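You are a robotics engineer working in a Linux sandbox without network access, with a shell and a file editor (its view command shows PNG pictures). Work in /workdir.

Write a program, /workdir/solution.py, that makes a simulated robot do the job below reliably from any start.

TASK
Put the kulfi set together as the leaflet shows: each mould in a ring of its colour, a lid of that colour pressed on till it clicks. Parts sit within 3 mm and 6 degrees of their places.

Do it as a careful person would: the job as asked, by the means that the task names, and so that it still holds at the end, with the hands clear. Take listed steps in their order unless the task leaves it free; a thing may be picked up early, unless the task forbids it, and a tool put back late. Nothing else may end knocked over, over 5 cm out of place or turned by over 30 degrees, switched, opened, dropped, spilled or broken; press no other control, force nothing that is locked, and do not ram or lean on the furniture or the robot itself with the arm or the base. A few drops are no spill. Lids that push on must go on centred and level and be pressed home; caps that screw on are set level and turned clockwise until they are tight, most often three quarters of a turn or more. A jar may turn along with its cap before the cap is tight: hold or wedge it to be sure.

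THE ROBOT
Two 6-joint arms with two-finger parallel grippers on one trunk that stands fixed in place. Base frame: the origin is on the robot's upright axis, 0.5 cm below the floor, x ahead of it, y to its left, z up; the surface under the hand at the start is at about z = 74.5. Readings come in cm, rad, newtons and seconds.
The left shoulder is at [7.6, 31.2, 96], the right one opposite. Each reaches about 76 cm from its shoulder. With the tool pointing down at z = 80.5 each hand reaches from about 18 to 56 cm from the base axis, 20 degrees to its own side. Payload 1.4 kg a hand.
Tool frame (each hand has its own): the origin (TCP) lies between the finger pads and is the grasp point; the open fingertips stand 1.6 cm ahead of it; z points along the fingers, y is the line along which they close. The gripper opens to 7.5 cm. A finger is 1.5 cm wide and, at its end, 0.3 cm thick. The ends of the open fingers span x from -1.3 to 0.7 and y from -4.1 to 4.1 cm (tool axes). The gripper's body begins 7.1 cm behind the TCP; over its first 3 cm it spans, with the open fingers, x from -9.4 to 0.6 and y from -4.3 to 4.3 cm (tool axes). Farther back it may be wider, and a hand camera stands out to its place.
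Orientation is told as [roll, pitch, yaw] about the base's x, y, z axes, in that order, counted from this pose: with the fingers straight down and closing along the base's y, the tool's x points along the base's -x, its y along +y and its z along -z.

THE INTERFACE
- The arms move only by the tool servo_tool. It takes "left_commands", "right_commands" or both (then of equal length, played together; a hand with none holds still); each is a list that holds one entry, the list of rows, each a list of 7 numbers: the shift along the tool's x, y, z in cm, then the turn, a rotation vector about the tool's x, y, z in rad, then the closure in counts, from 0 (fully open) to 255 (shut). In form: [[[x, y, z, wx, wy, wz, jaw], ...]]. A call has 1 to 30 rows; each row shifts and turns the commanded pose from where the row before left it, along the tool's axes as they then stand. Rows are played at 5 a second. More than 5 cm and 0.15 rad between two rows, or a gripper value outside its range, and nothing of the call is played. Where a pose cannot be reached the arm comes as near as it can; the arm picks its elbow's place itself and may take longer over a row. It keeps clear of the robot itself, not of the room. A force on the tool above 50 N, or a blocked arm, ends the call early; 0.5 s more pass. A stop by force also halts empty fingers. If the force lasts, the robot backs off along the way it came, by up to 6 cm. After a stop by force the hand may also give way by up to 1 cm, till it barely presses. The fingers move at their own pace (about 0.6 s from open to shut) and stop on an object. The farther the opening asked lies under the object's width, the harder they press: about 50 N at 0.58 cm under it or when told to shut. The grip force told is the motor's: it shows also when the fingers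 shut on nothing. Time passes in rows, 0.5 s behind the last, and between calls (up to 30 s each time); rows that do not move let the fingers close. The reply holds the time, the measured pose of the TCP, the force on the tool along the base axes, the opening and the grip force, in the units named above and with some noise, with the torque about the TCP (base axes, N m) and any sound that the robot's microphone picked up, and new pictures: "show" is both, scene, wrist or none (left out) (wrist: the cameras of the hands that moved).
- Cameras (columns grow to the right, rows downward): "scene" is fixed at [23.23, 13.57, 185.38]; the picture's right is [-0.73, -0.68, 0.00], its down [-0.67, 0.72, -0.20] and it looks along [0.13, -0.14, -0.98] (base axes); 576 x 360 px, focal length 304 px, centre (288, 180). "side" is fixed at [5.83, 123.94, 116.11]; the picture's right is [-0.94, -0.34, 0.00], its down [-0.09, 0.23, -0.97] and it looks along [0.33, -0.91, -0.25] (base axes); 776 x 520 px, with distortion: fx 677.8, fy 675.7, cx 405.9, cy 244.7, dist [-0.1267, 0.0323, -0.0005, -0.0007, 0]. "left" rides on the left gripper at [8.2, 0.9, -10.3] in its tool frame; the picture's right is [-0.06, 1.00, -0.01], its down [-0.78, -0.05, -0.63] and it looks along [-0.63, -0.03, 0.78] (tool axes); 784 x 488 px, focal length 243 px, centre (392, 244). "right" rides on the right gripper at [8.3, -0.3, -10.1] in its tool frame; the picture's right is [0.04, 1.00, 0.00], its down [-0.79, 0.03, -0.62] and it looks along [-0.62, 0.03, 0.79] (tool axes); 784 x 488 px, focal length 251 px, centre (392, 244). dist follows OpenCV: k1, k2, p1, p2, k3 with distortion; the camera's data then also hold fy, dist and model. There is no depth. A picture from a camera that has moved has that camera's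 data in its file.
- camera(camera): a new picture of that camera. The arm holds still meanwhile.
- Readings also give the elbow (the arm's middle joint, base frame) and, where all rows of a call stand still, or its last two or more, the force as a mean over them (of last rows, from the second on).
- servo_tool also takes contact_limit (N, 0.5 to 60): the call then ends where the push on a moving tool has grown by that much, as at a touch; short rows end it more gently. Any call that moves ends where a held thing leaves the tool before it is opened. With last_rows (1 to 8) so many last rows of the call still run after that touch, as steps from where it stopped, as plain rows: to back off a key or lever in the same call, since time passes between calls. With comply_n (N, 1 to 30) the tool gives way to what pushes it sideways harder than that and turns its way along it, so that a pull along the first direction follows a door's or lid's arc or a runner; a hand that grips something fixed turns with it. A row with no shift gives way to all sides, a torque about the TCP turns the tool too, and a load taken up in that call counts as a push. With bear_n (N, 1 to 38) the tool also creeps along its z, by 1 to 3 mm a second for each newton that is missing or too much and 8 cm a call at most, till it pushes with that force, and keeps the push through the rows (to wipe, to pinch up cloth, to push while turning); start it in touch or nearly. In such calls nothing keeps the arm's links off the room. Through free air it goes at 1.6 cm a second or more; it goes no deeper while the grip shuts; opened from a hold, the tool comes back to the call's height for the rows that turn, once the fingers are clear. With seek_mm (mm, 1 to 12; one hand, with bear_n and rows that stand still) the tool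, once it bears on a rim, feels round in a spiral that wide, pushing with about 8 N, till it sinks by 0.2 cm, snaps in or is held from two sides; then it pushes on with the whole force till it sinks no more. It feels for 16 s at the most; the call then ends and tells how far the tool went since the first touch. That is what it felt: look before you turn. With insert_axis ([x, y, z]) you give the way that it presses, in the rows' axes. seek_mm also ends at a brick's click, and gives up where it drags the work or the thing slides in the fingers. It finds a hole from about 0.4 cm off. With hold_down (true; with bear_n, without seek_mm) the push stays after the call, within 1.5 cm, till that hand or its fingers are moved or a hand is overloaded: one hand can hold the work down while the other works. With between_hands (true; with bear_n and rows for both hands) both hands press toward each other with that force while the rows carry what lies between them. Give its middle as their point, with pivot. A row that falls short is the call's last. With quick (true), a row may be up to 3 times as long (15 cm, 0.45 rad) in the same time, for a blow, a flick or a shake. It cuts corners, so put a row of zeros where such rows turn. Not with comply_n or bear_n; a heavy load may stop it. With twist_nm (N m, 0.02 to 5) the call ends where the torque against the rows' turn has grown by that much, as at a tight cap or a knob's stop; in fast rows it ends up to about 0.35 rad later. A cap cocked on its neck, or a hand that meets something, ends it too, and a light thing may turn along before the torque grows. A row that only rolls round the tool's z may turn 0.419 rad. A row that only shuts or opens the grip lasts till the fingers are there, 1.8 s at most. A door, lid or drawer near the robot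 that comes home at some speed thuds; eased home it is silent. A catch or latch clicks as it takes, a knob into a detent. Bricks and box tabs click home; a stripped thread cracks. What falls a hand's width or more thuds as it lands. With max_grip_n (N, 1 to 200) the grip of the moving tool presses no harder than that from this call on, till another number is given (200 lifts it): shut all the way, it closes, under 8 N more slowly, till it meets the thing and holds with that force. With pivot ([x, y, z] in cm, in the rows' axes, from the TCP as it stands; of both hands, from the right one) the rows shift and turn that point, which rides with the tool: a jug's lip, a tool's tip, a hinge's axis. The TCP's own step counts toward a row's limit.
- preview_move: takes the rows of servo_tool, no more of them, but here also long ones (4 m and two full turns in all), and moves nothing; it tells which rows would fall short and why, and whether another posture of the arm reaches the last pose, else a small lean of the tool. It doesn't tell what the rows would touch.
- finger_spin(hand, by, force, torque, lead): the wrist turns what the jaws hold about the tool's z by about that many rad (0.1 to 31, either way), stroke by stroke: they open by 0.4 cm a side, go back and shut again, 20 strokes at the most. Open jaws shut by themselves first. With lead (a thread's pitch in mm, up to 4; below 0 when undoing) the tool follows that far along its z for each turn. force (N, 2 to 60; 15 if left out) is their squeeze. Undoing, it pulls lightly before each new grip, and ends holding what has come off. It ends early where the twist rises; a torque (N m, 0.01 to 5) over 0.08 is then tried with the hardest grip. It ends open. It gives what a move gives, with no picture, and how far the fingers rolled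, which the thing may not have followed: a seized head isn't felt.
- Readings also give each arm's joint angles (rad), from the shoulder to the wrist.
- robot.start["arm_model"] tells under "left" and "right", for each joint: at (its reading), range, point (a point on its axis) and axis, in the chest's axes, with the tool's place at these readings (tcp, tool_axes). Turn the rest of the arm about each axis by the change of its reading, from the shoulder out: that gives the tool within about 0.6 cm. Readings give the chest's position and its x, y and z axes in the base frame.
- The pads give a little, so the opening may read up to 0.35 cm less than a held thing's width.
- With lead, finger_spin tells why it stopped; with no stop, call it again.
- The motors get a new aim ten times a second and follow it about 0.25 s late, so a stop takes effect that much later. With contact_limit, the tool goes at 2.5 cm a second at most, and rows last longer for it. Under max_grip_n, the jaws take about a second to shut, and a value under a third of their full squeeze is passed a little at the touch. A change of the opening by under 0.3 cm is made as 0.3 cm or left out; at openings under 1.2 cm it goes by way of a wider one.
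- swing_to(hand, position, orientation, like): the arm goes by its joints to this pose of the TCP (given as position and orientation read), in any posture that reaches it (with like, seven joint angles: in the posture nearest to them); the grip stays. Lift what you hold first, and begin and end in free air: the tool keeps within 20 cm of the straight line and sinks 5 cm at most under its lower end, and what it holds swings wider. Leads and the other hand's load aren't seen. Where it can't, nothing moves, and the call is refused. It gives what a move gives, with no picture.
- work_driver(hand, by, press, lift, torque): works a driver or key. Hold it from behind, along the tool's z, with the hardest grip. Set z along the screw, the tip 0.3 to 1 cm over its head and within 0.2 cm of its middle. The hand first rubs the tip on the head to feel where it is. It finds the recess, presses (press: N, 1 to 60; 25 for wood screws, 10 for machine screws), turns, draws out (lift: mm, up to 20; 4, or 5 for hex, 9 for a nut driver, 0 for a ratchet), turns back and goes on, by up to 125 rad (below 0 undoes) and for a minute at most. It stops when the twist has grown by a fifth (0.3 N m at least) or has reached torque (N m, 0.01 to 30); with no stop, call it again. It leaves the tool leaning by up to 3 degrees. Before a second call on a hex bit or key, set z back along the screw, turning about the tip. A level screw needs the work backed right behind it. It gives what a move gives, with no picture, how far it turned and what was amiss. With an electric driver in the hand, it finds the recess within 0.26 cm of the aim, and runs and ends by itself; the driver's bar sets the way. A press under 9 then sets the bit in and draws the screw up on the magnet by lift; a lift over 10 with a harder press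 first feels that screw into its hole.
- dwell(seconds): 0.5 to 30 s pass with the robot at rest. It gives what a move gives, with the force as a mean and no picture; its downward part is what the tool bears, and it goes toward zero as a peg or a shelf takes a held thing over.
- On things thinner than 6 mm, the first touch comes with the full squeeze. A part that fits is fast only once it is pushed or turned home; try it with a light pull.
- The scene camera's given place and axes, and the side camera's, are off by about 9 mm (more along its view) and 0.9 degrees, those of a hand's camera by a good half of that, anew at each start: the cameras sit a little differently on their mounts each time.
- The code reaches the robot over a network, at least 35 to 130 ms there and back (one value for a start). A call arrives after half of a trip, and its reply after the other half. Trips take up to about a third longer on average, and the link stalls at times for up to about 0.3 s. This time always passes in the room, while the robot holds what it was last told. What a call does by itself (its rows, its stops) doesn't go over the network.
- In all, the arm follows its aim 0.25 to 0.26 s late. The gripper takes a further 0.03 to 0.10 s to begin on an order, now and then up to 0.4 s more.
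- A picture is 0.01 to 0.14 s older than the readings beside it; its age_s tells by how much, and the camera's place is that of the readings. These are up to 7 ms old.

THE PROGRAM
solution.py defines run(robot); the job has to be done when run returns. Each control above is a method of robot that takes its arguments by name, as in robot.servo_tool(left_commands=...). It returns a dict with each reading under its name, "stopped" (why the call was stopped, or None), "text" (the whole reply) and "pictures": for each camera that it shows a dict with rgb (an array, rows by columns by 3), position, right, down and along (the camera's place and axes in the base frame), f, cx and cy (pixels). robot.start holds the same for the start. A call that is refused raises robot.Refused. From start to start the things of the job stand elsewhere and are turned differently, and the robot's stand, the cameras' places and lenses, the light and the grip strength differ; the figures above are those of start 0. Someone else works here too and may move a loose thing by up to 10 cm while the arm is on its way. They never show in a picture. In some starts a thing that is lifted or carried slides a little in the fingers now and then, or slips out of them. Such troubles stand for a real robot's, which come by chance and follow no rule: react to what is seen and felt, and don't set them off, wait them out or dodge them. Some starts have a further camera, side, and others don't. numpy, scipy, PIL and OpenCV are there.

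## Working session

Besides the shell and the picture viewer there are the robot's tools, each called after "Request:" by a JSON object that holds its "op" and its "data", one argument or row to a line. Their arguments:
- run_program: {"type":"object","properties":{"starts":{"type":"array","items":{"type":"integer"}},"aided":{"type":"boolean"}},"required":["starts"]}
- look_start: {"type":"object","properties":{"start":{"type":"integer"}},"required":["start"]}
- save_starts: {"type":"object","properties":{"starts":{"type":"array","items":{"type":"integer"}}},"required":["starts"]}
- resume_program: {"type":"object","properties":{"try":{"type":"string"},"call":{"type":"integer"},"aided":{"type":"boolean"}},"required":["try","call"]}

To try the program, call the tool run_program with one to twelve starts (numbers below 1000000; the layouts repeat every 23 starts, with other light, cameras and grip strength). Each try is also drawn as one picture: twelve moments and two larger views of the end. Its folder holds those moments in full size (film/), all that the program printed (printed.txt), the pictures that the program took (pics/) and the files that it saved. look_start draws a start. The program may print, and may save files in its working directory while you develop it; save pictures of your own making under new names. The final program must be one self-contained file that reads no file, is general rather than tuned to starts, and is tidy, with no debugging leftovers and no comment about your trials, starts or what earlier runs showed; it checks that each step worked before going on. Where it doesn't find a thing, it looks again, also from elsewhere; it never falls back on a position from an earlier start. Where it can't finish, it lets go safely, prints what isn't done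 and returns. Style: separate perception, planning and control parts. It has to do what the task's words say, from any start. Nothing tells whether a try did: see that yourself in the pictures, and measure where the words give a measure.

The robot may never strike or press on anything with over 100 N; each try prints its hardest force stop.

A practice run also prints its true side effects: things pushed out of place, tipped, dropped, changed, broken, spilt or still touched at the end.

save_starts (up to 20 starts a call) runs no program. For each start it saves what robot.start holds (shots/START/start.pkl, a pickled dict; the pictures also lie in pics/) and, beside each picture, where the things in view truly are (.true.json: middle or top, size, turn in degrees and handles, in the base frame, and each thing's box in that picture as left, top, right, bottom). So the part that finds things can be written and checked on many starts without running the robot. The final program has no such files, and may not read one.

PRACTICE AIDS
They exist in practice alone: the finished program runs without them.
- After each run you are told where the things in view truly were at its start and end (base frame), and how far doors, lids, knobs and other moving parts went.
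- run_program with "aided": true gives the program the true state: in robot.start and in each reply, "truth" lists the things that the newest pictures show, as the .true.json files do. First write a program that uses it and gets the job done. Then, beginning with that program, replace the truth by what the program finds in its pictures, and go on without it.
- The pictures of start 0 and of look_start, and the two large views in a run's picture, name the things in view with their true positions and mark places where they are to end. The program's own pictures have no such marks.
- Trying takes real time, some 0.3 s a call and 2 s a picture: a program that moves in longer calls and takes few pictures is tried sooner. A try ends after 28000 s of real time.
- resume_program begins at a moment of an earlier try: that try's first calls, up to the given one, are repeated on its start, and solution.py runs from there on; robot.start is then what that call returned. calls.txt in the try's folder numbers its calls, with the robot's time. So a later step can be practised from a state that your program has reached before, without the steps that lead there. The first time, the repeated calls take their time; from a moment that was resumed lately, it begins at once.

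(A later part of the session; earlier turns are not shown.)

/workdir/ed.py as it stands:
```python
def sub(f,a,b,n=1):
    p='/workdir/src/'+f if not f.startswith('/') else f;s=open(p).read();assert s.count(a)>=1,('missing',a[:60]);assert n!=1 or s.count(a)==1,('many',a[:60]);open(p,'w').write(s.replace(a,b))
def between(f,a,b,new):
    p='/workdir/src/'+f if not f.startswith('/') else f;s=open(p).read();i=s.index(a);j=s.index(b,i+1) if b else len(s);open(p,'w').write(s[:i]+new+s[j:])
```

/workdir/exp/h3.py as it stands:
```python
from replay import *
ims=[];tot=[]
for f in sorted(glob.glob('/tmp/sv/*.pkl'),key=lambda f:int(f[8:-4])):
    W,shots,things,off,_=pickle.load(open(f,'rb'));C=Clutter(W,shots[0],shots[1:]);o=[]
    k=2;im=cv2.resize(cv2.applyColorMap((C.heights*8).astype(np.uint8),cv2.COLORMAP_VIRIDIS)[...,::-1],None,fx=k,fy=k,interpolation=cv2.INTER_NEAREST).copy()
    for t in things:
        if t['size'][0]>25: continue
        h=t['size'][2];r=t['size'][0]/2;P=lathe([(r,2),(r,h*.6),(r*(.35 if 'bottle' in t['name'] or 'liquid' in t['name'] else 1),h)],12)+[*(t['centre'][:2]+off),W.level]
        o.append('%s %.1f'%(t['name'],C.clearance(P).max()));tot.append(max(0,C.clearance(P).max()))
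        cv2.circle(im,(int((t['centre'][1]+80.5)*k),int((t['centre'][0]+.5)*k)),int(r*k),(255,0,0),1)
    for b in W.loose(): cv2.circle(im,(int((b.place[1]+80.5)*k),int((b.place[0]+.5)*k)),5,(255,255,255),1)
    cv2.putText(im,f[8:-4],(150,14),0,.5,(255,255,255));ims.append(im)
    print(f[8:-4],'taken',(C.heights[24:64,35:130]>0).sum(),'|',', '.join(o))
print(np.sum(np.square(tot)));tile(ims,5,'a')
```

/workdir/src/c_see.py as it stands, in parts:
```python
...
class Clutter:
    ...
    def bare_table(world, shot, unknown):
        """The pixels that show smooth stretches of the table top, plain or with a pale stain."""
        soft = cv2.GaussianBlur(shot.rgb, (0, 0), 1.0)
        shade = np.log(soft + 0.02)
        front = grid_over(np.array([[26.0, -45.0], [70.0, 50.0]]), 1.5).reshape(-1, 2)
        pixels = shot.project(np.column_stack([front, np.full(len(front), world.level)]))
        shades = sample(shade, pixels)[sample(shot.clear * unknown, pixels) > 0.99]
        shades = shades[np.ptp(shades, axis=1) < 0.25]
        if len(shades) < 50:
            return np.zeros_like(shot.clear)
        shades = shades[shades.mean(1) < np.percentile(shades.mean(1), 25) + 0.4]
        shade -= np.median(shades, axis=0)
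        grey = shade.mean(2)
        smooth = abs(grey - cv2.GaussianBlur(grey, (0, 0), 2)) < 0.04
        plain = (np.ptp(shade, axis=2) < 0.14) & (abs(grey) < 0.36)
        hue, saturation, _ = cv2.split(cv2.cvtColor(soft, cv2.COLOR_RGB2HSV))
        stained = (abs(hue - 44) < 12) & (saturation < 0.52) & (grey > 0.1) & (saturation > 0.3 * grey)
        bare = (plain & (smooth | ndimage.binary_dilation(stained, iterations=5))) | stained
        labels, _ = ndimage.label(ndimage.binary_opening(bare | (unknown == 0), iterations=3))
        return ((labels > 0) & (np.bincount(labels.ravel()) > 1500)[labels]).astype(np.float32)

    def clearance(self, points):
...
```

```bash
cd /workdir; cp src/c_see.py /tmp/c_see.bak; python - <<'EOF'
from ed import *
sub('c_see.py','''        smooth = abs(grey - cv2.GaussianBlur(grey, (0, 0), 2)) < 0.04
''','''        smooth = abs(grey - cv2.GaussianBlur(grey, (0, 0), 2)) < 0.04
        smooth &= ndimage.gaussian_gradient_magnitude(grey, 1.0) < float(os.environ['G'])
''')
sub('c_see.py','''        labels, _ = ndimage.label(ndimage.binary_opening(bare | (unknown == 0), iterations=3))
        return ((labels > 0) & (np.bincount(labels.ravel()) > 1500)[labels]).astype(np.float32)
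''','''        labels, count = ndimage.label(ndimage.binary_opening(bare | (unknown == 0), iterations=3))
        sizes = np.bincount(labels.ravel())
        typical = np.bincount(labels[(abs(grey) < 0.15) | stained], minlength=count + 1)
        return ((labels > 0) & ((sizes > 1500) & (typical > 0.3 * sizes))[labels]).astype(np.float32)
''')
EOF
cd exp; (G=0.035 python h3.py > /tmp/a0 & G=0.022 python h3.py >/tmp/a1; wait); paste /tmp/a0 /tmp/a1 | column -t -s$'\t' | cut -c1-200; G=0.022 python h3.py >/dev/null
```

```text
bash: column: command not found
```

View /workdir/v/a.png

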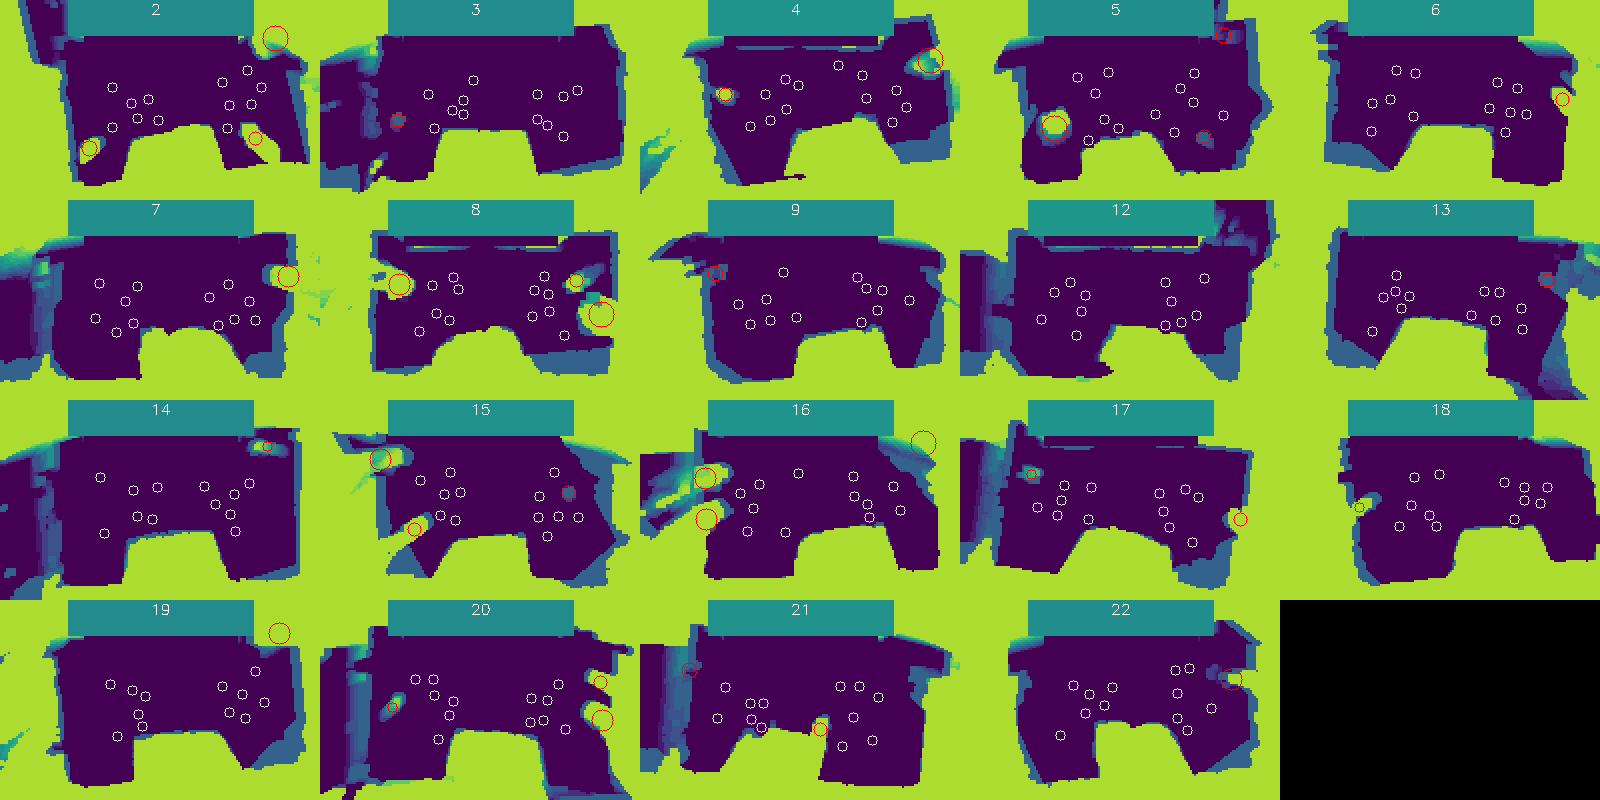

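```bash
cd /workdir && wc -l src/*.py && cat build.sh && cat /tmp/a0 | tail -40; echo ------; cat /tmp/a1 | tail -40
```

```text
  164 src/a_head.py
  203 src/b_world.py
  654 src/c_see.py
  344 src/d_plan.py
  168 src/e_control.py
  291 src/f_job.py
 1824 total
#!/bin/sh
cd /workdir; cat src/*.py > solution.py; [ "$1" = final ] || cat dev.py >> solution.py; python -c "import ast;ast.parse(open('solution.py').read())" && wc -l solution.py
2 taken 53 | mill case -0.3, vacuum flask -0.9, tumbler 2.6
3 taken 51 | steel tumbler 2.2
4 taken 252 | washing-up liquid 0.9, mill case 2.6
5 taken 143 | tumbler 5.3, mill case 3.0, steel tumbler 2.3
6 taken 48 | dark green bottle -0.6
7 taken 0 | kitchen roll -0.6
8 taken 331 | kitchen roll 0.7, water bottle -0.2, mill case -1.8
9 taken 85 | tumbler 2.9
12 taken 119 | 
13 taken 146 | steel tumbler 1.0
14 taken 13 | pepper mill 1.6
15 taken 248 | dark green bottle -0.5, canister 1.6, steel tumbler 2.4
16 taken 296 | mill case 1.1, canister 0.4, kitchen roll -0.5
17 taken 52 | pepper mill 1.9, dark green bottle -1.0
18 taken 168 | pepper mill 0.1
19 taken 0 | canister -1.1
20 taken 47 | dark green bottle 1.0, canister -0.0, pepper mill 1.4
21 taken 36 | washing-up liquid 1.1, tumbler 3.8
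22 taken 124 | kitchen roll 4.4
124.34509444953983
------
2 taken 85 | mill case -0.3, vacuum flask -0.9, tumbler -0.3
3 taken 51 | steel tumbler 2.2
4 taken 314 | washing-up liquid 0.9, mill case 2.6
5 taken 177 | tumbler 3.5, mill case 2.9, steel tumbler 2.3
6 taken 81 | dark green bottle -0.8
7 taken 11 | kitchen roll -0.6
8 taken 375 | kitchen roll -0.8, water bottle -0.2, mill case -1.8
9 taken 98 | tumbler 1.9
12 taken 143 | 
13 taken 182 | steel tumbler 0.9
14 taken 25 | pepper mill 1.6
15 taken 267 | dark green bottle -0.5, canister 1.6, steel tumbler 1.9
16 taken 352 | mill case 1.1, canister 0.4, kitchen roll -0.5
17 taken 79 | pepper mill 1.6, dark green bottle -1.0
18 taken 210 | pepper mill 0.1
19 taken 1 | canister -1.1
20 taken 76 | dark green bottle -0.1, canister -0.0, pepper mill 1.4
21 taken 65 | washing-up liquid 1.1, tumbler 3.4
22 taken 158 | kitchen roll 4.4
89.07351304709903
```

```bash
cd /workdir && cat src/a_head.py src/b_world.py
```

```text
"""Put the kulfi set together: moulds into the rings of their colour, then lids on till they click.

Parts of this file: geometry, world model, perception, planning, control, the job.
Lengths are in cm, angles in rad, poses are 4 x 4 matrices in the base frame.
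"""
import itertools
from collections import Counter
from dataclasses import dataclass

import cv2
import numpy as np
from scipy import ndimage
from scipy.spatial.transform import Rotation

HANDS = {"left": 1, "right": -1}
UP = np.array([0.0, 0.0, 1.0])
DEG = np.pi / 180


# ======================================================================================
# Geometry
# ======================================================================================

def unit(vectors):
    return vectors / np.maximum(np.linalg.norm(vectors, axis=-1, keepdims=True), 1e-20)


def turn(vector):
    return cv2.Rodrigues(np.asarray(vector, float))[0]


def turn_vector(matrix):
    return Rotation.from_matrix(matrix).as_rotvec()


def pose(rotation=np.eye(3), position=(0, 0, 0)):
    result = np.eye(4)
    result[:3, :3], result[:3, 3] = rotation, position
    return result


def inverse(frame):
    return pose(frame[:3, :3].T, -frame[:3, :3].T @ frame[:3, 3])


def apply(frame, points):
    return np.asarray(points) @ frame[:3, :3].T + frame[:3, 3]


def shifted(frame, shift):
    return pose(frame[:3, :3], frame[:3, 3] + shift)


def nudged(frame, twist):
    """The frame shifted by twist[:3] and turned about its own origin by twist[3:]."""
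    return pose(turn(twist[3:]) @ frame[:3, :3], frame[:3, 3] + twist[:3])


def twist_between(start, end):
    return np.r_[end[:3, 3] - start[:3, 3], turn_vector(end[:3, :3] @ start[:3, :3].T)]


def swing(start, end):
    """The shortest turn that takes one unit vector to another."""
    axis = np.cross(start, end)
    return turn(unit(axis) * np.arctan2(np.linalg.norm(axis), start @ end))


def lean_of(frame):
    return float(np.arccos(np.clip(frame[2, 2], -1, 1)))


def bearing(vector):
    return float(np.arctan2(vector[1], vector[0]))


def ramp(value, low, high):
    return np.clip((value - low) / (high - low), 0, 1)


FINGERS_DOWN = np.diag([-1.0, 1.0, -1.0])


def hand_turn(heading, tilt):
    """Tool axes with the fingers closing level and tilted from straight down toward a heading."""
    return turn(UP * heading) @ turn([0, -tilt, 0]) @ FINGERS_DOWN


class Kinematics:
    """One arm's chain of six joints, as the robot describes it."""

    JOINTS = [0, 1, 3, 4, 5, 6]
    RESERVE, LEAST_ELBOW_BEND = 0.08, 0.42

    def __init__(self, start, hand):
        model = start["arm_model"][hand]
        chest = pose(np.array(start["chest axes"]).T, start["chest position"])
        self.home = np.array(model["at"])[self.JOINTS]
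        low, high = np.array(model["range"])[self.JOINTS].T
        self.low, self.high = low + self.RESERVE, high - self.RESERVE
        self.low[2] = self.LEAST_ELBOW_BEND
        self.points = apply(chest, np.array(model["point"])[self.JOINTS])
        axes = np.array(model["axis"])[self.JOINTS] @ chest[:3, :3].T
        self.axes = axes / np.linalg.norm(axes, axis=1, keepdims=True)
        tool = Rotation.from_matrix(chest[:3, :3] @ np.array(model["tool_axes"]).T)
        self.home_tool = pose(tool.as_matrix(), apply(chest, model["tcp"]))
        self.foot = self.points[0]

    def chain(self, joints):
        """The tool's pose, and a point on and the direction of each joint's axis."""
        rotation, shift = np.eye(3), np.zeros(3)
        points, axes = np.empty((6, 3)), np.empty((6, 3))
        for i, angle in enumerate(joints - self.home):
            points[i], axes[i] = rotation @ self.points[i] + shift, rotation @ self.axes[i]
            rotation = rotation @ turn(self.axes[i] * angle)
            shift = points[i] - rotation @ self.points[i]
        return pose(rotation, shift) @ self.home_tool, points, axes

    def tool(self, joints):
        return self.chain(joints)[0]

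    def jacobian(self, joints):
        tool, points, axes = self.chain(joints)
        return tool, np.hstack([np.cross(axes, tool[:3, 3] - points), axes]).T

    def solve(self, target, seed=None):
        """Joint angles that give the tool pose, whatever their limits, or None."""
        if seed is None:
            yaw = bearing(target[:3, 3] - self.foot) - bearing(self.points[1] - self.foot)
            seed = [self.home[0] + yaw * self.axes[0, 2], 0.6, 1.4, 0.7, np.pi / 2, 0.0]
        joints = np.array(seed, float)
        for _ in range(16):
            tool, jacobian = self.jacobian(joints)
            error = twist_between(tool, target)
            if np.abs(error).max() < 1e-4:
                return joints
            step = np.linalg.lstsq(jacobian, error, rcond=None)[0]
            joints += step * min(1.0, 0.5 / np.abs(step).max())
            if joints[2] < 0.02:
                break
        return None

    def reach(self, target, seed=None):
        """Joint angles that give the tool pose well within their limits, or None."""
        joints = self.solve(target, seed)
        if joints is None or np.any(joints < self.low) or np.any(joints > self.high):
            return None
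        return joints

    def nearest(self, target, seed):
        """Joint angles for the tool pose, drawn in by as much as the arm is too short for it."""
        points = self.chain(seed)[1]
        inward, bent = unit(points[1] - points[3]), np.maximum(seed, [-9, -9, 0.7, -9, -9, -9])
        low, high = self.low - 0.7 * self.RESERVE, self.high + 0.7 * self.RESERVE
        for pull in np.arange(0, 8, 0.1):
            joints = self.solve(shifted(target, pull * inward), bent)
            if joints is not None and joints[2] > low[2]:
                return np.clip(joints, low, high)
        return seed

    def polar(self, angle, radius, height, tilt, twist=0.0):
        """A tool pose told by bearing and distance from the arm's foot."""
        place = self.foot[:2] + radius * np.array([np.cos(angle), np.sin(angle)])
        return pose(hand_turn(angle + twist, tilt), [*place, height])


# ======================================================================================
# World model
# ======================================================================================

# Hue, half width of the hue band, least saturation.
COLOURS = {"pink": (338, 22, 0.22), "yellow": (42, 13, 0.56), "green": (122, 30, 0.26)}

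# The set's proportions; its size is measured at each start.
STAND_HALF = np.array([11.0, 7.0])
STAND_HEIGHT = 4.5
RING_PITCH = 6.984
MOULD_HEIGHT, MOULD_RADIUS = 8.716, 2.197
LID_HEIGHT, LID_RADIUS, LID_SKIRT, KNOB_RADIUS = 2.765, 2.538, 1.055, 0.715
HEIGHTS = {"ring": STAND_HEIGHT, "mould": MOULD_HEIGHT, "lid": LID_HEIGHT}
SEAT_HEIGHT = {"mould": 0.73, "lid": MOULD_HEIGHT - 0.8}

# Convex bodies of revolution, each a list of (radius, height).
PROFILES = {
    "ring": [[(2.887, STAND_HEIGHT - 0.09), (2.887, STAND_HEIGHT)]],
    "mould": [[(1.35, 0), (1.85, 3.6), (MOULD_RADIUS, 6.844), (MOULD_RADIUS, MOULD_HEIGHT)]],
    "lid": [[(LID_RADIUS, 0), (LID_RADIUS, LID_SKIRT)],
            [(KNOB_RADIUS, LID_SKIRT), (KNOB_RADIUS, LID_HEIGHT)]],
}
RING_PLACES = [RING_PITCH * np.array([column, row]) for column in (-1, 0, 1) for row in (0.5, -0.5)]
PARTS_PER_COLOUR = 2

# How far a part's axis leans when it lies on its side, and leans from which it falls upright.
LYING_LEAN = {"mould": 83 * DEG, "lid": 137 * DEG}
RIGHTING_LEANS = {"mould": [0.0], "lid": np.array([0, 20, 38, 52]) * DEG}

# A finger's outline as its camera sees it, in tool axes, y counted outward from the pad.
FINGER_EDGE = np.array([[-2.65, 0.03, -0.7], [-0.64, -0.02, 1.45], [0.35, 0.02, 1.55],
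                        [0.44, 0.26, 1.6], [0.49, 0.73, -1.24], [0.56, 1.94, -4.3]])
FINGER_ROOT = np.array([[1.4, 0, -6.8], [1.0, 2.4, -6.8], [0.7, 2.4, -5.5], [-6.5, 0, -6.8]])

TABLE_GUESS = 74.5
WORK_AREA = np.array([[15.0, -68.0], [86.0, 72.0]])


class Node:
    """A frame that hangs on another one. A fit may move it by basis @ slack, in its own axes."""

    def __init__(self, rest, parent=None):
        self.rest, self.parent = rest, parent
        self.basis, self.slack = np.zeros((6, 6)), np.zeros(6)

    @property
    def frame(self):
        twist = self.basis @ self.slack
        own = self.rest @ pose(turn(twist[3:]), twist[:3])
        return own if self.parent is None else self.parent.frame @ own

    @property
    def place(self):
        return self.frame[:3, 3]

    def lineage(self):
        return [self] + (self.parent.lineage() if self.parent else [])

    def loosen(self, doubts, pivot=0.0):
        """Go back to rest; allow shifts, and turns about a height on its z, of about these sizes."""
        self.basis, self.slack = np.diag(np.asarray(doubts, float)), np.zeros(6)
        self.basis[:3, 3:] = np.cross(UP * pivot, self.basis[3:, 3:].T).T
        return self

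    def hang(self, parent, frame=None):
        """Come to rest on a parent, at the given pose or else at the present one."""
        frame = self.frame if frame is None else frame
        self.parent, self.slack = parent, np.zeros_like(self.slack)
        self.rest = frame if parent is None else inverse(parent.frame) @ frame
        return self

    def settle(self):
        return self.hang(self.parent)


class Body(Node):
    """A ring, mould or lid. Its z is its axis; its origin is its foot, for a ring on the table."""

    def __init__(self, kind, colour, rest, parent):
        super().__init__(rest, parent)
        self.kind, self.colour = kind, colour
        self.clicked = False   # a lid has been heard to snap on
        self.askew = False     # it is on its seat, but not as it should be
        self.doubted = False   # it has been looked for once because a picture lacked it
        self.fumbles = 0       # setbacks since it was gripped

    def __str__(self):
        return f"{self.colour} {self.kind}"

    @property
    def seated(self):
        return isinstance(self.parent, Body)

    @property
    def middle(self):
        return PROFILES[self.kind][0][-1][1] / 2

    @property
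    def centre(self):
        return apply(self.frame, UP * self.middle)

    @property
    def stray(self):
        """Whether a loose part lies otherwise than upright on the table."""
        return lean_of(self.rest) > DEG or abs(self.rest[2, 3]) > 0.01

    def loosen_on_table(self, doubt):
        """Let it slide on the table; a stray part may also lie a little otherwise."""
        if self.stray:
            return self.loosen([doubt] * 3 + [doubt / 5] * 2 + [0], self.middle)
        return self.loosen([doubt, doubt, 0, 0, 0, 0])

    def loosen_in_hand(self, share):
        """Let it slide along the pads, and swing about the place where they hold it."""
        doubts = np.array([0.3, 0.08, 0.3, 1.5 * DEG, 4 * DEG, 0])
        return self.loosen(share * doubts, HEIGHTS[self.kind] - 1.0)

    def loosen_in_seat(self, lean):
        return self.loosen(np.array([2, 2, 4, 1, 1, 0]) * lean, self.middle)


class World:
    """Where everything is believed to be."""

    def __init__(self):
        self.scale = 1.0
        self.table = Node(pose(position=UP * TABLE_GUESS))
        self.stand = Node(pose(), self.table)
        self.bodies = []
        self.clutter = None
        self.mishaps = []      # poses of a hand at which something went wrong

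    @property
    def level(self):
        return self.table.place[2]

    def of(self, kind, colour=None):
        return [b for b in self.bodies if b.kind == kind and colour in (None, b.colour)]

    def load_of(self, node):
        return next((b for b in self.bodies if b.parent is node), None)

    def root(self, body):
        """The stand for whatever sits in it, else the body itself."""
        return self.stand if self.stand in body.lineage() else body

    def loose(self):
        return [b for b in self.bodies if b.parent is self.table]

    def missing(self):
        return [(kind, colour) for kind in ("mould", "lid") for colour in COLOURS
                if len(self.of(kind, colour)) < PARTS_PER_COLOUR]

    def forget(self, body):
        self.bodies = [b for b in self.bodies if body not in b.lineage()]

    def seat(self, kind):
        """Where a part of this kind rests, seen from the ring or mould that carries it."""
        return pose(position=UP * SEAT_HEIGHT[kind] * self.scale)

    def surface(self, kind):
        return np.concatenate([lathe(profile) for profile in PROFILES[kind]]) * self.scale

    def resting_pose(self, kind, heading, lean):
        """A part that leans toward a heading, with its middle over the origin, touching z = 0."""
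        rotation = turn(UP * heading) @ turn([0, lean, 0])
        points = self.surface(kind) @ rotation.T
        return pose(rotation, [*-points.mean(0)[:2], -points[:, 2].min()])

    def profiles(self, body):
        """The body's convex pieces, without what is hidden inside the stand."""
        first = int(body.kind == "mould" and body.seated)
        return [np.array(profile[first:]) * self.scale for profile in PROFILES[body.kind]]

    def stand_corners(self):
        corners = [(*(STAND_HALF * signs), z) for signs in itertools.product((-1, 1), repeat=2)
                   for z in (0, STAND_HEIGHT)]
        return apply(self.stand.frame, np.array(corners) * self.scale)

    def resize(self, scale):
        for body in self.bodies:
            if self.stand in body.lineage():
                body.rest[:3, 3] *= scale / self.scale
        self.scale = scale


def grid_over(area, step):
    """The centres of square cells over a rectangle, indexed by x and then y."""
    return np.stack(np.meshgrid(*(np.arange(low, high, step) for low, high in area.T),
                                indexing="ij"), axis=-1)


def lathe(profile, count=64):
    angles = np.arange(count) * 2 * np.pi / count
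    circle = np.column_stack([np.cos(angles), np.sin(angles), np.zeros(count)])
    return np.concatenate([circle * radius + UP * height for radius, height in profile])


def on_finger(points, side, width):
    return (points + [0, width / 2, 0]) * [1, side, 1]
```

```bash
cd /workdir && sed -n 1,420p src/c_see.py
```

```text
# ======================================================================================
# Perception: pictures and edges
# ======================================================================================

def sample(image, pixels):
    """The image's values at any array of (column, row) places; zero outside of it."""
    flat = np.clip(pixels.reshape(-1, 2), -9, 9999).astype(np.float32)
    count = len(flat)
    padded = np.resize(flat, (count // 512 + 1, 512, 2))
    values = cv2.remap(image, padded, None, cv2.INTER_LINEAR)
    return values.reshape(-1, *image.shape[2:])[:count].reshape(*pixels.shape[:-1], *image.shape[2:])


def camera_pose(picture):
    axes = np.column_stack([picture["right"], picture["down"], picture["along"]])
    return pose(Rotation.from_matrix(axes).as_matrix(), picture["position"])


class Shot:
    """A picture, its camera's pose, and how much each pixel looks like each of the set's colours.

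    The camera hangs on a carrier node, which is what a fit corrects.
    """

    def __init__(self, picture, carrier, mount=pose()):
        self.carrier, self.mount = carrier, mount
        self.focal = picture["f"]
        self.centre = np.array([picture["cx"], picture["cy"]]) - 0.5
        rgb = np.asarray(picture["rgb"], np.float32) / 255
        pixels = rgb[::4, ::4].reshape(-1, 3)
        grey = pixels[(pixels.min(1) > 0.72 * pixels.max(1)) & (pixels.max(1) > 0.12)]
        cast = np.median(grey / grey.mean(1, keepdims=True), axis=0) if len(grey) else 1
        self.rgb = rgb / cast
        self.light = self.rgb ** 2.2
        hue, saturation, value = cv2.split(
            cv2.cvtColor(cv2.GaussianBlur(self.rgb, (0, 0), 0.7), cv2.COLOR_RGB2HSV))
        saturation = saturation * value / (value + 0.02)
        self.likeness = {
            colour: (ramp(-abs((hue - middle + 180) % 360 - 180), -band - 4, -band + 4)
                     * ramp(saturation, least - 0.08, least + 0.08)).astype(np.float32)
            for colour, (middle, band, least) in COLOURS.items()}
        self.lit = (value > 0.09).astype(np.float32)
        self.clear = np.zeros(hue.shape, np.float32)
        self.clear[3:-3, 3:-3] = 1

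    @property
    def frame(self):
        return self.carrier.frame @ self.mount

    def pixels(self, seen):
        return self.centre + self.focal * seen[..., :2] / np.maximum(seen[..., 2:], 1e-3)

    def project(self, points):
        return self.pixels(apply(inverse(self.frame), points))

    def blot(self, mask, points, margin=1):
        """Set the mask to zero where the points' convex hull shows."""
        seen = apply(inverse(self.frame), points)
        if seen[:, 2].min() > 1:
            hull = cv2.convexHull(np.round(self.pixels(seen)).astype(np.int32))
            cv2.fillConvexPoly(mask, hull, 0)
            if margin:
                cv2.polylines(mask, [hull], True, 0, 2 * margin)

    def hide_gripper(self, width):
        self.clear[3:-3, 3:-3] = 1
        body = np.array(list(itertools.product((-9.4, 1.4), (-6.2, 6.2), (-6.5, -12))))
        fingers = [on_finger(np.vstack([FINGER_EDGE, FINGER_ROOT]), side, width) for side in (-1, 1)]
        for points in (body, *fingers):
            self.blot(self.clear, apply(self.carrier.frame, points), margin=3)


def find_edges(likeness, rgb, pixels, normals, reach):
    """How far along each normal the likeness steps down, and whether it does so at all."""
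    steps = np.arange(-reach - 3, reach + 3.01, 0.5)
    lines = sample(likeness, pixels[:, None] + steps[:, None] * normals[:, None])
    kernel = np.float32([[1, 1, 1, 1, 1, 0.5, 0, -0.5, -1, -1, -1, -1, -1]]) / 5.5
    drops, steps = cv2.filter2D(lines, -1, kernel)[:, 6:-6], steps[6:-6]
    best = np.argmax(drops * (1 - 0.4 * (steps / reach) ** 2), axis=1)
    rough, found = steps[best], drops[np.arange(len(best)), best] > 0.5
    offsets, fine = rough, np.arange(-2.5, 2.51, 0.25)
    for _ in range(2):
        lines = sample(rgb, pixels[:, None] + (offsets[:, None] + fine)[..., None] * normals[:, None])
        contrast = lines[:, :3].mean(1) - lines[:, -3:].mean(1)
        slope = np.maximum(np.einsum("nkc,nc->nk", -np.diff(lines, axis=1), contrast), 0) ** 2
        offsets = offsets + slope @ (fine[1:] - 0.125) / (slope.sum(1) + 1e-20)
    return np.where(offsets > rough - 2, offsets, rough), found


@dataclass
class Outline:
    """Points along the part of a piece's outline that should show as an edge."""
    body: Body
    points: np.ndarray
    pixels: np.ndarray
    normals: np.ndarray


COMPASS = lathe([(1, 0)], 24)[:, :2]


def trace(points, seen, pixels, spacing=3.0):
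    """Evenly spaced points and outward normals round the points' convex hull in a picture."""
    first = cv2.convexHull(pixels.astype(np.float32), returnPoints=False)[:, 0]
    second = np.roll(first, -1)
    sides = pixels[second] - pixels[first]
    lengths = np.linalg.norm(sides, axis=1) + 1e-9
    starts = np.r_[0, np.cumsum(lengths)]
    stops = np.linspace(0, starts[-1], int(np.clip(starts[-1] / spacing, 16, 160)), endpoint=False)
    side = np.searchsorted(starts, stops, "right") - 1
    a, b, share = first[side], second[side], (stops - starts[side]) / lengths[side]
    share = share * seen[a, 2] / (share * seen[a, 2] + (1 - share) * seen[b, 2])
    return points[a] + share[:, None] * (points[b] - points[a]), unit(sides[side, ::-1] * [1, -1])


def outlines(world, shot):
    """The edges that the shot should show: not hidden, and not against the body's own colour."""
    camera = shot.frame
    to_camera = inverse(camera)
    pieces, held = [], [body for body in world.bodies if shot.carrier in body.lineage()]
    for body in world.bodies:
        frame = body.frame
        distance = np.linalg.norm((frame - camera)[:2, 3]) - 2 * MOULD_RADIUS * (body in held)
        for profile in world.profiles(body):
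            points = apply(frame, lathe(profile))
            seen = apply(to_camera, points)
            if seen[:, 2].min() > 2:
                pixels = shot.pixels(seen)
                pieces.append((body, distance, (pixels @ COMPASS.T).max(0), points, seen, pixels))
    beside_stand = shot.clear.copy()
    shot.blot(beside_stand, world.stand_corners())
    stand_distance = np.linalg.norm((world.stand.place - camera[:3, 3])[:2])
    result = []
    for body, distance, extent, *projected in pieces:
        points, normals = trace(*projected)
        pixels = shot.pixels(apply(to_camera, points))
        behind_stand = body.parent is world.table and distance > stand_distance
        shows = sample(beside_stand if behind_stand else shot.clear, pixels) > 0.99
        if body in held:
            shows &= sample(shot.lit, pixels - 3 * normals) > 0.5
        covers = [e for b, d, e, *_ in pieces
                  if e is not extent and (b.colour == body.colour or d < distance)]
        if covers and shows.any():
            shows &= ((pixels @ COMPASS.T)[:, None] > np.array(covers) + 2).any(2).all(1)
        if shows.any():
            result.append(Outline(body, points[shows], pixels[shows], normals[shows]))
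    return result


def measure(shot, outline, reach):
    return find_edges(shot.likeness[outline.body.colour], shot.light,
                      outline.pixels, outline.normals, reach)


def evidence(world, shots):
    """For each body and the stand, with what it carries: edge points that are met, and are due."""
    counts = {node: np.zeros(2) for node in (*world.bodies, world.stand)}
    for shot in shots:
        for outline in outlines(world, shot):
            offsets, found = measure(shot, outline, 3)
            for node in counts.keys() & outline.body.lineage():
                counts[node] += [np.sum(found & (abs(offsets) < 1.5)), len(found)]
    return counts


def merit(count):
    return count[0] / (count[1] + 8)


def confirmed(count, share=0.55):
    return count[1] >= 10 and count[0] > share * count[1]


def refuted(count):
    return count[1] >= 20 and count[0] < 0.3 * count[1]


# ======================================================================================
# Perception: fitting the world to pictures
# ======================================================================================

def best_twist(score, doubts, rounds=4, tries=400):
    """Random search for the twist that scores best; the score takes turn matrices and shifts."""
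    random, best = np.random.default_rng(0), np.zeros(6)
    for shrink in 0.5 ** np.arange(rounds):
        twists = best + shrink * np.asarray(doubts) * random.normal(size=(tries, 6))
        twists[0] = best
        scores = score(Rotation.from_rotvec(twists[:, 3:]).as_matrix(), twists[:, None, :3])
        best = twists[np.argmax(scores)]
    return best


def align(world, shot, doubts, rounds=3):
    """Roughly move a shot's carrier so that the bodies' outlines fall on their colours."""
    camera, to_carrier = shot.frame, inverse(shot.carrier.frame)
    probes = {}
    for outline in outlines(world, shot):
        if shot.carrier not in outline.body.lineage():
            outward = 0.4 * outline.normals[::3] @ camera[:3, :2].T
            pair = np.stack([outline.points[::3] - outward, outline.points[::3] + outward], axis=1)
            probes.setdefault(outline.body.colour, []).append(apply(to_carrier, pair.reshape(-1, 3)))

    def score(turns, shifts):
        total = np.zeros(len(turns))
        for colour, points in probes.items():
            seen = apply(inverse(shot.mount), (np.concatenate(points) - shifts) @ turns)
            values = sample(shot.likeness[colour], shot.pixels(seen))
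            total += (values[:, ::2] * (1.3 - values[:, 1::2])).sum(1)
        return total

    twist = best_twist(score, doubts, rounds)
    shot.carrier.slack += np.linalg.lstsq(shot.carrier.basis, twist, rcond=None)[0]


def adjust(world, shots, nodes, reaches, scale_doubt=0.0):
    """Move the given nodes, and perhaps the set's size, till the outlines lie on the edges."""
    slacks = list({id(node.slack): node.slack for node in nodes}.values())
    ends = np.cumsum([len(slack) for slack in slacks])
    columns = {id(slack): np.arange(end - len(slack), end) for slack, end in zip(slacks, ends)}
    size = ends[-1] + 1
    for reach in reaches:
        noise = max(0.6, reach / 3)
        normal = np.eye(size)
        pull = -np.concatenate([*slacks, [(world.scale - 1) / scale_doubt if scale_doubt else 0]])
        for shot in shots:
            camera = shot.frame
            for outline in outlines(world, shot):
                offsets, found = measure(shot, outline, reach)
                seen = apply(inverse(camera), outline.points)
                depthward = -(outline.normals * seen[:, :2]).sum(1) / seen[:, 2]
                gradient = (np.column_stack([outline.normals, depthward])
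                            * shot.focal / seen[:, 2:]) @ camera[:3, :3].T
                lineage = outline.body.lineage()
                growth = (outline.points - world.root(outline.body).place) * scale_doubt / world.scale
                blocks, where = [(gradient * growth).sum(1, keepdims=True)], [[size - 1]]
                for node in set(lineage) ^ set(shot.carrier.lineage()):
                    if id(node.slack) in columns:
                        frame = node.frame
                        push = gradient @ frame[:3, :3] * (1 if node in lineage else -1)
                        lever = apply(inverse(frame), outline.points)
                        blocks.append(np.hstack([push, np.cross(lever, push)]) @ node.basis)
                        where.append(columns[id(node.slack)])
                jacobian, where = np.hstack(blocks), np.concatenate(where)
                weights = found / (noise + offsets ** 2 / (4 * noise)) ** 2
                normal[np.ix_(where, where)] += jacobian.T @ (jacobian * weights[:, None])
                pull[where] += jacobian.T @ (weights * offsets)
        step = np.linalg.solve(normal, pull)
        for slack in slacks:
            slack += step[columns[id(slack)]]
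        world.resize(world.scale + step[-1] * scale_doubt)


def refit(world, shot, body):
    """Fit a loosened body from starts far beyond its doubts, and keep the best of the fits."""
    def attempt(start):
        body.slack = start
        adjust(world, [shot], [body], (10, 6, 3, 2))
        return merit(evidence(world, [shot])[body]) - 0.01 * np.linalg.norm(body.slack), body.slack

    best = attempt(np.zeros(6))
    for _ in range(2):
        if best[0] < 0.75:
            fits = [attempt(best[1] + size * way) for size in (-6, -3, 3, 6) for way in np.eye(5, 6)]
            best = max(best, *fits, key=lambda fit: fit[0])
    body.slack = best[1]


def find_mount(shots, width):
    """The hand camera's true pose in the tool's axes, from where the fingers show in its pictures."""
    shade = np.mean([np.log(shot.rgb.mean(2) + 0.03) for shot in shots], axis=0)
    soft, brightness = cv2.GaussianBlur(shade, (0, 0), 2), np.dstack([np.exp(shade)] * 3)
    lens, told = shots[0], shots[0].mount
    along = np.concatenate([i + np.arange(1, n) / n for i, n in enumerate((15, 5, 3, 9, 11))])
    points, ahead = (
        np.concatenate([on_finger(np.column_stack(
            [np.interp(along + side * lead, np.arange(6), c) for c in FINGER_EDGE.T]), side, width)
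            for side in (-1, 1)]) for lead in (0, 0.02))

    def view(mount):
        pixels = lens.pixels(apply(inverse(mount), points))
        return pixels, unit((lens.pixels(apply(inverse(mount), ahead)) - pixels)[:, ::-1] * [1, -1])

    def contrast(_, shifts):
        pixels, outward = lens.pixels(apply(inverse(told), points - shifts)), 3 * view(told)[1]
        return (sample(soft, pixels + outward) - sample(soft, pixels - outward)).mean(1)

    doubts = np.array([0.5] * 3 + [0.5 * DEG] * 3)
    twist = best_twist(contrast, [0.6] * 3 + [0] * 3, tries=1500)
    for reach in (5, 3, 2, 2, 2):
        pixels, normals = view(nudged(told, twist))
        offsets, found = find_edges(-2 * shade, brightness, pixels, normals, reach)
        jacobian = np.column_stack([((view(nudged(told, twist + step))[0] - pixels) * normals).sum(1)
                                    for step in 1e-4 * np.eye(6)]) / 1e-4
        weights = found / (0.4 + offsets ** 2 / reach ** 2) ** 2
        twist = twist + np.linalg.solve(
            jacobian.T @ (jacobian * weights[:, None]) + np.diag(doubts ** -2),
            jacobian.T @ (weights * offsets) - twist * doubts ** -2)
    return nudged(told, twist)


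# ======================================================================================
# Perception: finding things
# ======================================================================================

SEARCH_STEP = 0.5
SEARCH_GRID = grid_over(WORK_AREA, SEARCH_STEP)
PROBE_COMPASS = lathe([(1, 0)], 12)[:, :2]


def blot_bodies(world, shot, mask, margin):
    for body in world.bodies:
        for profile in world.profiles(body):
            shot.blot(mask, apply(body.frame, lathe(profile, 16)), margin)


def shape_scores(shots, masks, colour, profile, origins, axes):
    """How well a coloured body of revolution explains the shots at each of many poses, up to 1."""
    radii, heights = profile.T
    axes = np.broadcast_to(axes, origins.shape)[:, None]
    total, count = np.zeros(len(origins)), np.full(len(origins), 2.0)
    for shot, mask in zip(shots, masks):
        camera = shot.frame
        rays = origins + axes[:, 0] * heights.mean() - camera[:3, 3]
        across = unit(np.cross(rays, axes[:, 0] + 1e-3))
        outward = PROBE_COMPASS @ np.stack([across, unit(np.cross(rays, across))], axis=1)
        axial = (outward * axes).sum(2, keepdims=True)
        radial = outward - axial * axes
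        rim = np.argmax(axial * heights + np.linalg.norm(radial, axis=2, keepdims=True) * radii, axis=2)
        edge = origins[:, None] + heights[rim, None] * axes + radii[rim, None] * unit(radial)
        pixel_size = np.linalg.norm(rays, axis=1, keepdims=True) / shot.focal
        margin = np.maximum(0.42, 1.5 * pixel_size)[:, None]
        inside, outside = shot.project(edge - margin * outward), shot.project(edge + margin * outward)
        weights = sample(mask, inside) * sample(mask, outside) * abs(unit(rays)[:, 2:])
        likeness = shot.likeness[colour]
        total += (weights * (sample(likeness, inside) - sample(likeness, outside))).sum(1)
        count += weights.sum(1)
    return total / count


def score_map(world, shots, masks, colour, profile, rest=pose()):
    """The shape's score in each cell of the table, lying as rest says."""
    cells = np.dstack([SEARCH_GRID, np.full(SEARCH_GRID.shape[:2], world.level)])
    middles = cells + apply(rest, UP * profile[:, 1].mean())
    votes, voters = 0, 0
    for shot in shots:
        pixels = shot.project(middles)
        nearby = cv2.dilate(shot.likeness[colour], np.ones((15, 15), np.uint8))
        votes, voters = votes + sample(nearby, pixels), voters + sample(shot.clear, pixels)
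    likely = votes > 0.4 * voters + 0.1
    scores = np.zeros(likely.shape, np.float32)
    if likely.any():
        scores[likely] = shape_scores(shots, masks, colour, profile,
                                      cells[likely] + rest[:3, 3], rest[:3, 2])
    return scores


def search_near(world, shots, masks, body, spread):
    """Move a loosened body to where its shape shows best, within so many times its doubts."""
    random, base = np.random.default_rng(0), body.parent.frame @ body.rest
    for shrink in 0.5 ** np.arange(5):
        slacks = body.slack + shrink * spread * random.normal(size=(1200, 6))
        slacks[0] = body.slack
        twists = slacks @ body.basis.T
        axes = Rotation.from_rotvec(twists[:, 3:]).apply(UP) @ base[:3, :3].T
        scores = shape_scores(shots, masks, body.colour, world.profiles(body)[0],
                              apply(base, twists[:, :3]), axes)
        body.slack = slacks[np.argmax(scores - 0.01 * np.linalg.norm(slacks, axis=1))]
    return body


def find_stand(world, shots):
    """Search the table for the pattern of rings, with whatever is known to sit in them."""
    masks, rings = [shot.clear for shot in shots], world.of("ring")

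    def ring_map(colour, ring=None):
        stack = [(r, z + (b.place - ring.place)[2]) for b in world.bodies if ring in b.lineage()
                 for r, z in world.profiles(b)[0]] or PROFILES["ring"][0]
        scores = score_map(world, shots, masks, colour, np.array(stack))
        return cv2.GaussianBlur(np.maximum(scores, 0), (0, 0), 0.7)

    if rings:
        layouts, scales = [[(r.colour, ring_map(r.colour, r)) for r in rings]], [world.scale]
    else:
        maps = [(colour, ring_map(colour)) for colour in COLOURS]
        layouts = [[column for column in order for _ in range(PARTS_PER_COLOUR)]
                   for order in itertools.permutations(maps)]
        scales = [0.93, 1.0, 1.07]
    near_rings = ndimage.maximum_filter(np.max([m for _, m in layouts[0]], axis=0), 17) > 0.2
    cells = np.argwhere(near_rings)
    if not len(cells):
        return False
    best = (0,)
    yaws = bearing(world.stand.frame[:, 0]) if rings else -90 * DEG
    for layout, scale, yaw in itertools.product(layouts, scales, yaws + np.arange(-90, 90, 4) * DEG):
        offsets = np.array(RING_PLACES) @ turn(UP * yaw)[:2, :2].T * scale / SEARCH_STEP
        scores = np.mean([sample(scores, (cells + offset)[:, ::-1])
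                          for (_, scores), offset in zip(layout, offsets)], axis=0)
        if scores.max() > best[0]:
            best = (scores.max(), layout, scale, yaw, SEARCH_GRID[tuple(cells[scores.argmax()])])
    if best[0] < 0.25:
        return False
    _, layout, world.scale, yaw, place = best
    world.stand.hang(world.table, pose(turn(UP * yaw), [*place, world.level]))
    if not rings:
        world.bodies += [Body("ring", colour, pose(position=[*spot * world.scale, 0]), world.stand)
                         for (colour, _), spot in zip(layout, RING_PLACES)]
    return True


def resting_candidates(world, shots, masks, kind, colour, toppled):
    """Parts that may stand, or also lie, on the table."""
    profile, attitudes = np.array(PROFILES[kind][0]) * world.scale, [(0, 0)]
    if toppled:
        attitudes += [(0, np.pi)] + [(angle * DEG, LYING_LEAN[kind]) for angle in range(0, 360, 15)]
    for heading, lean in attitudes:
        rest = world.resting_pose(kind, heading, lean)
        scores = score_map(world, shots, masks, colour, profile, rest)
        for cell in SEARCH_GRID[(scores > 0.3) & (scores == ndimage.maximum_filter(scores, 7))]:
```

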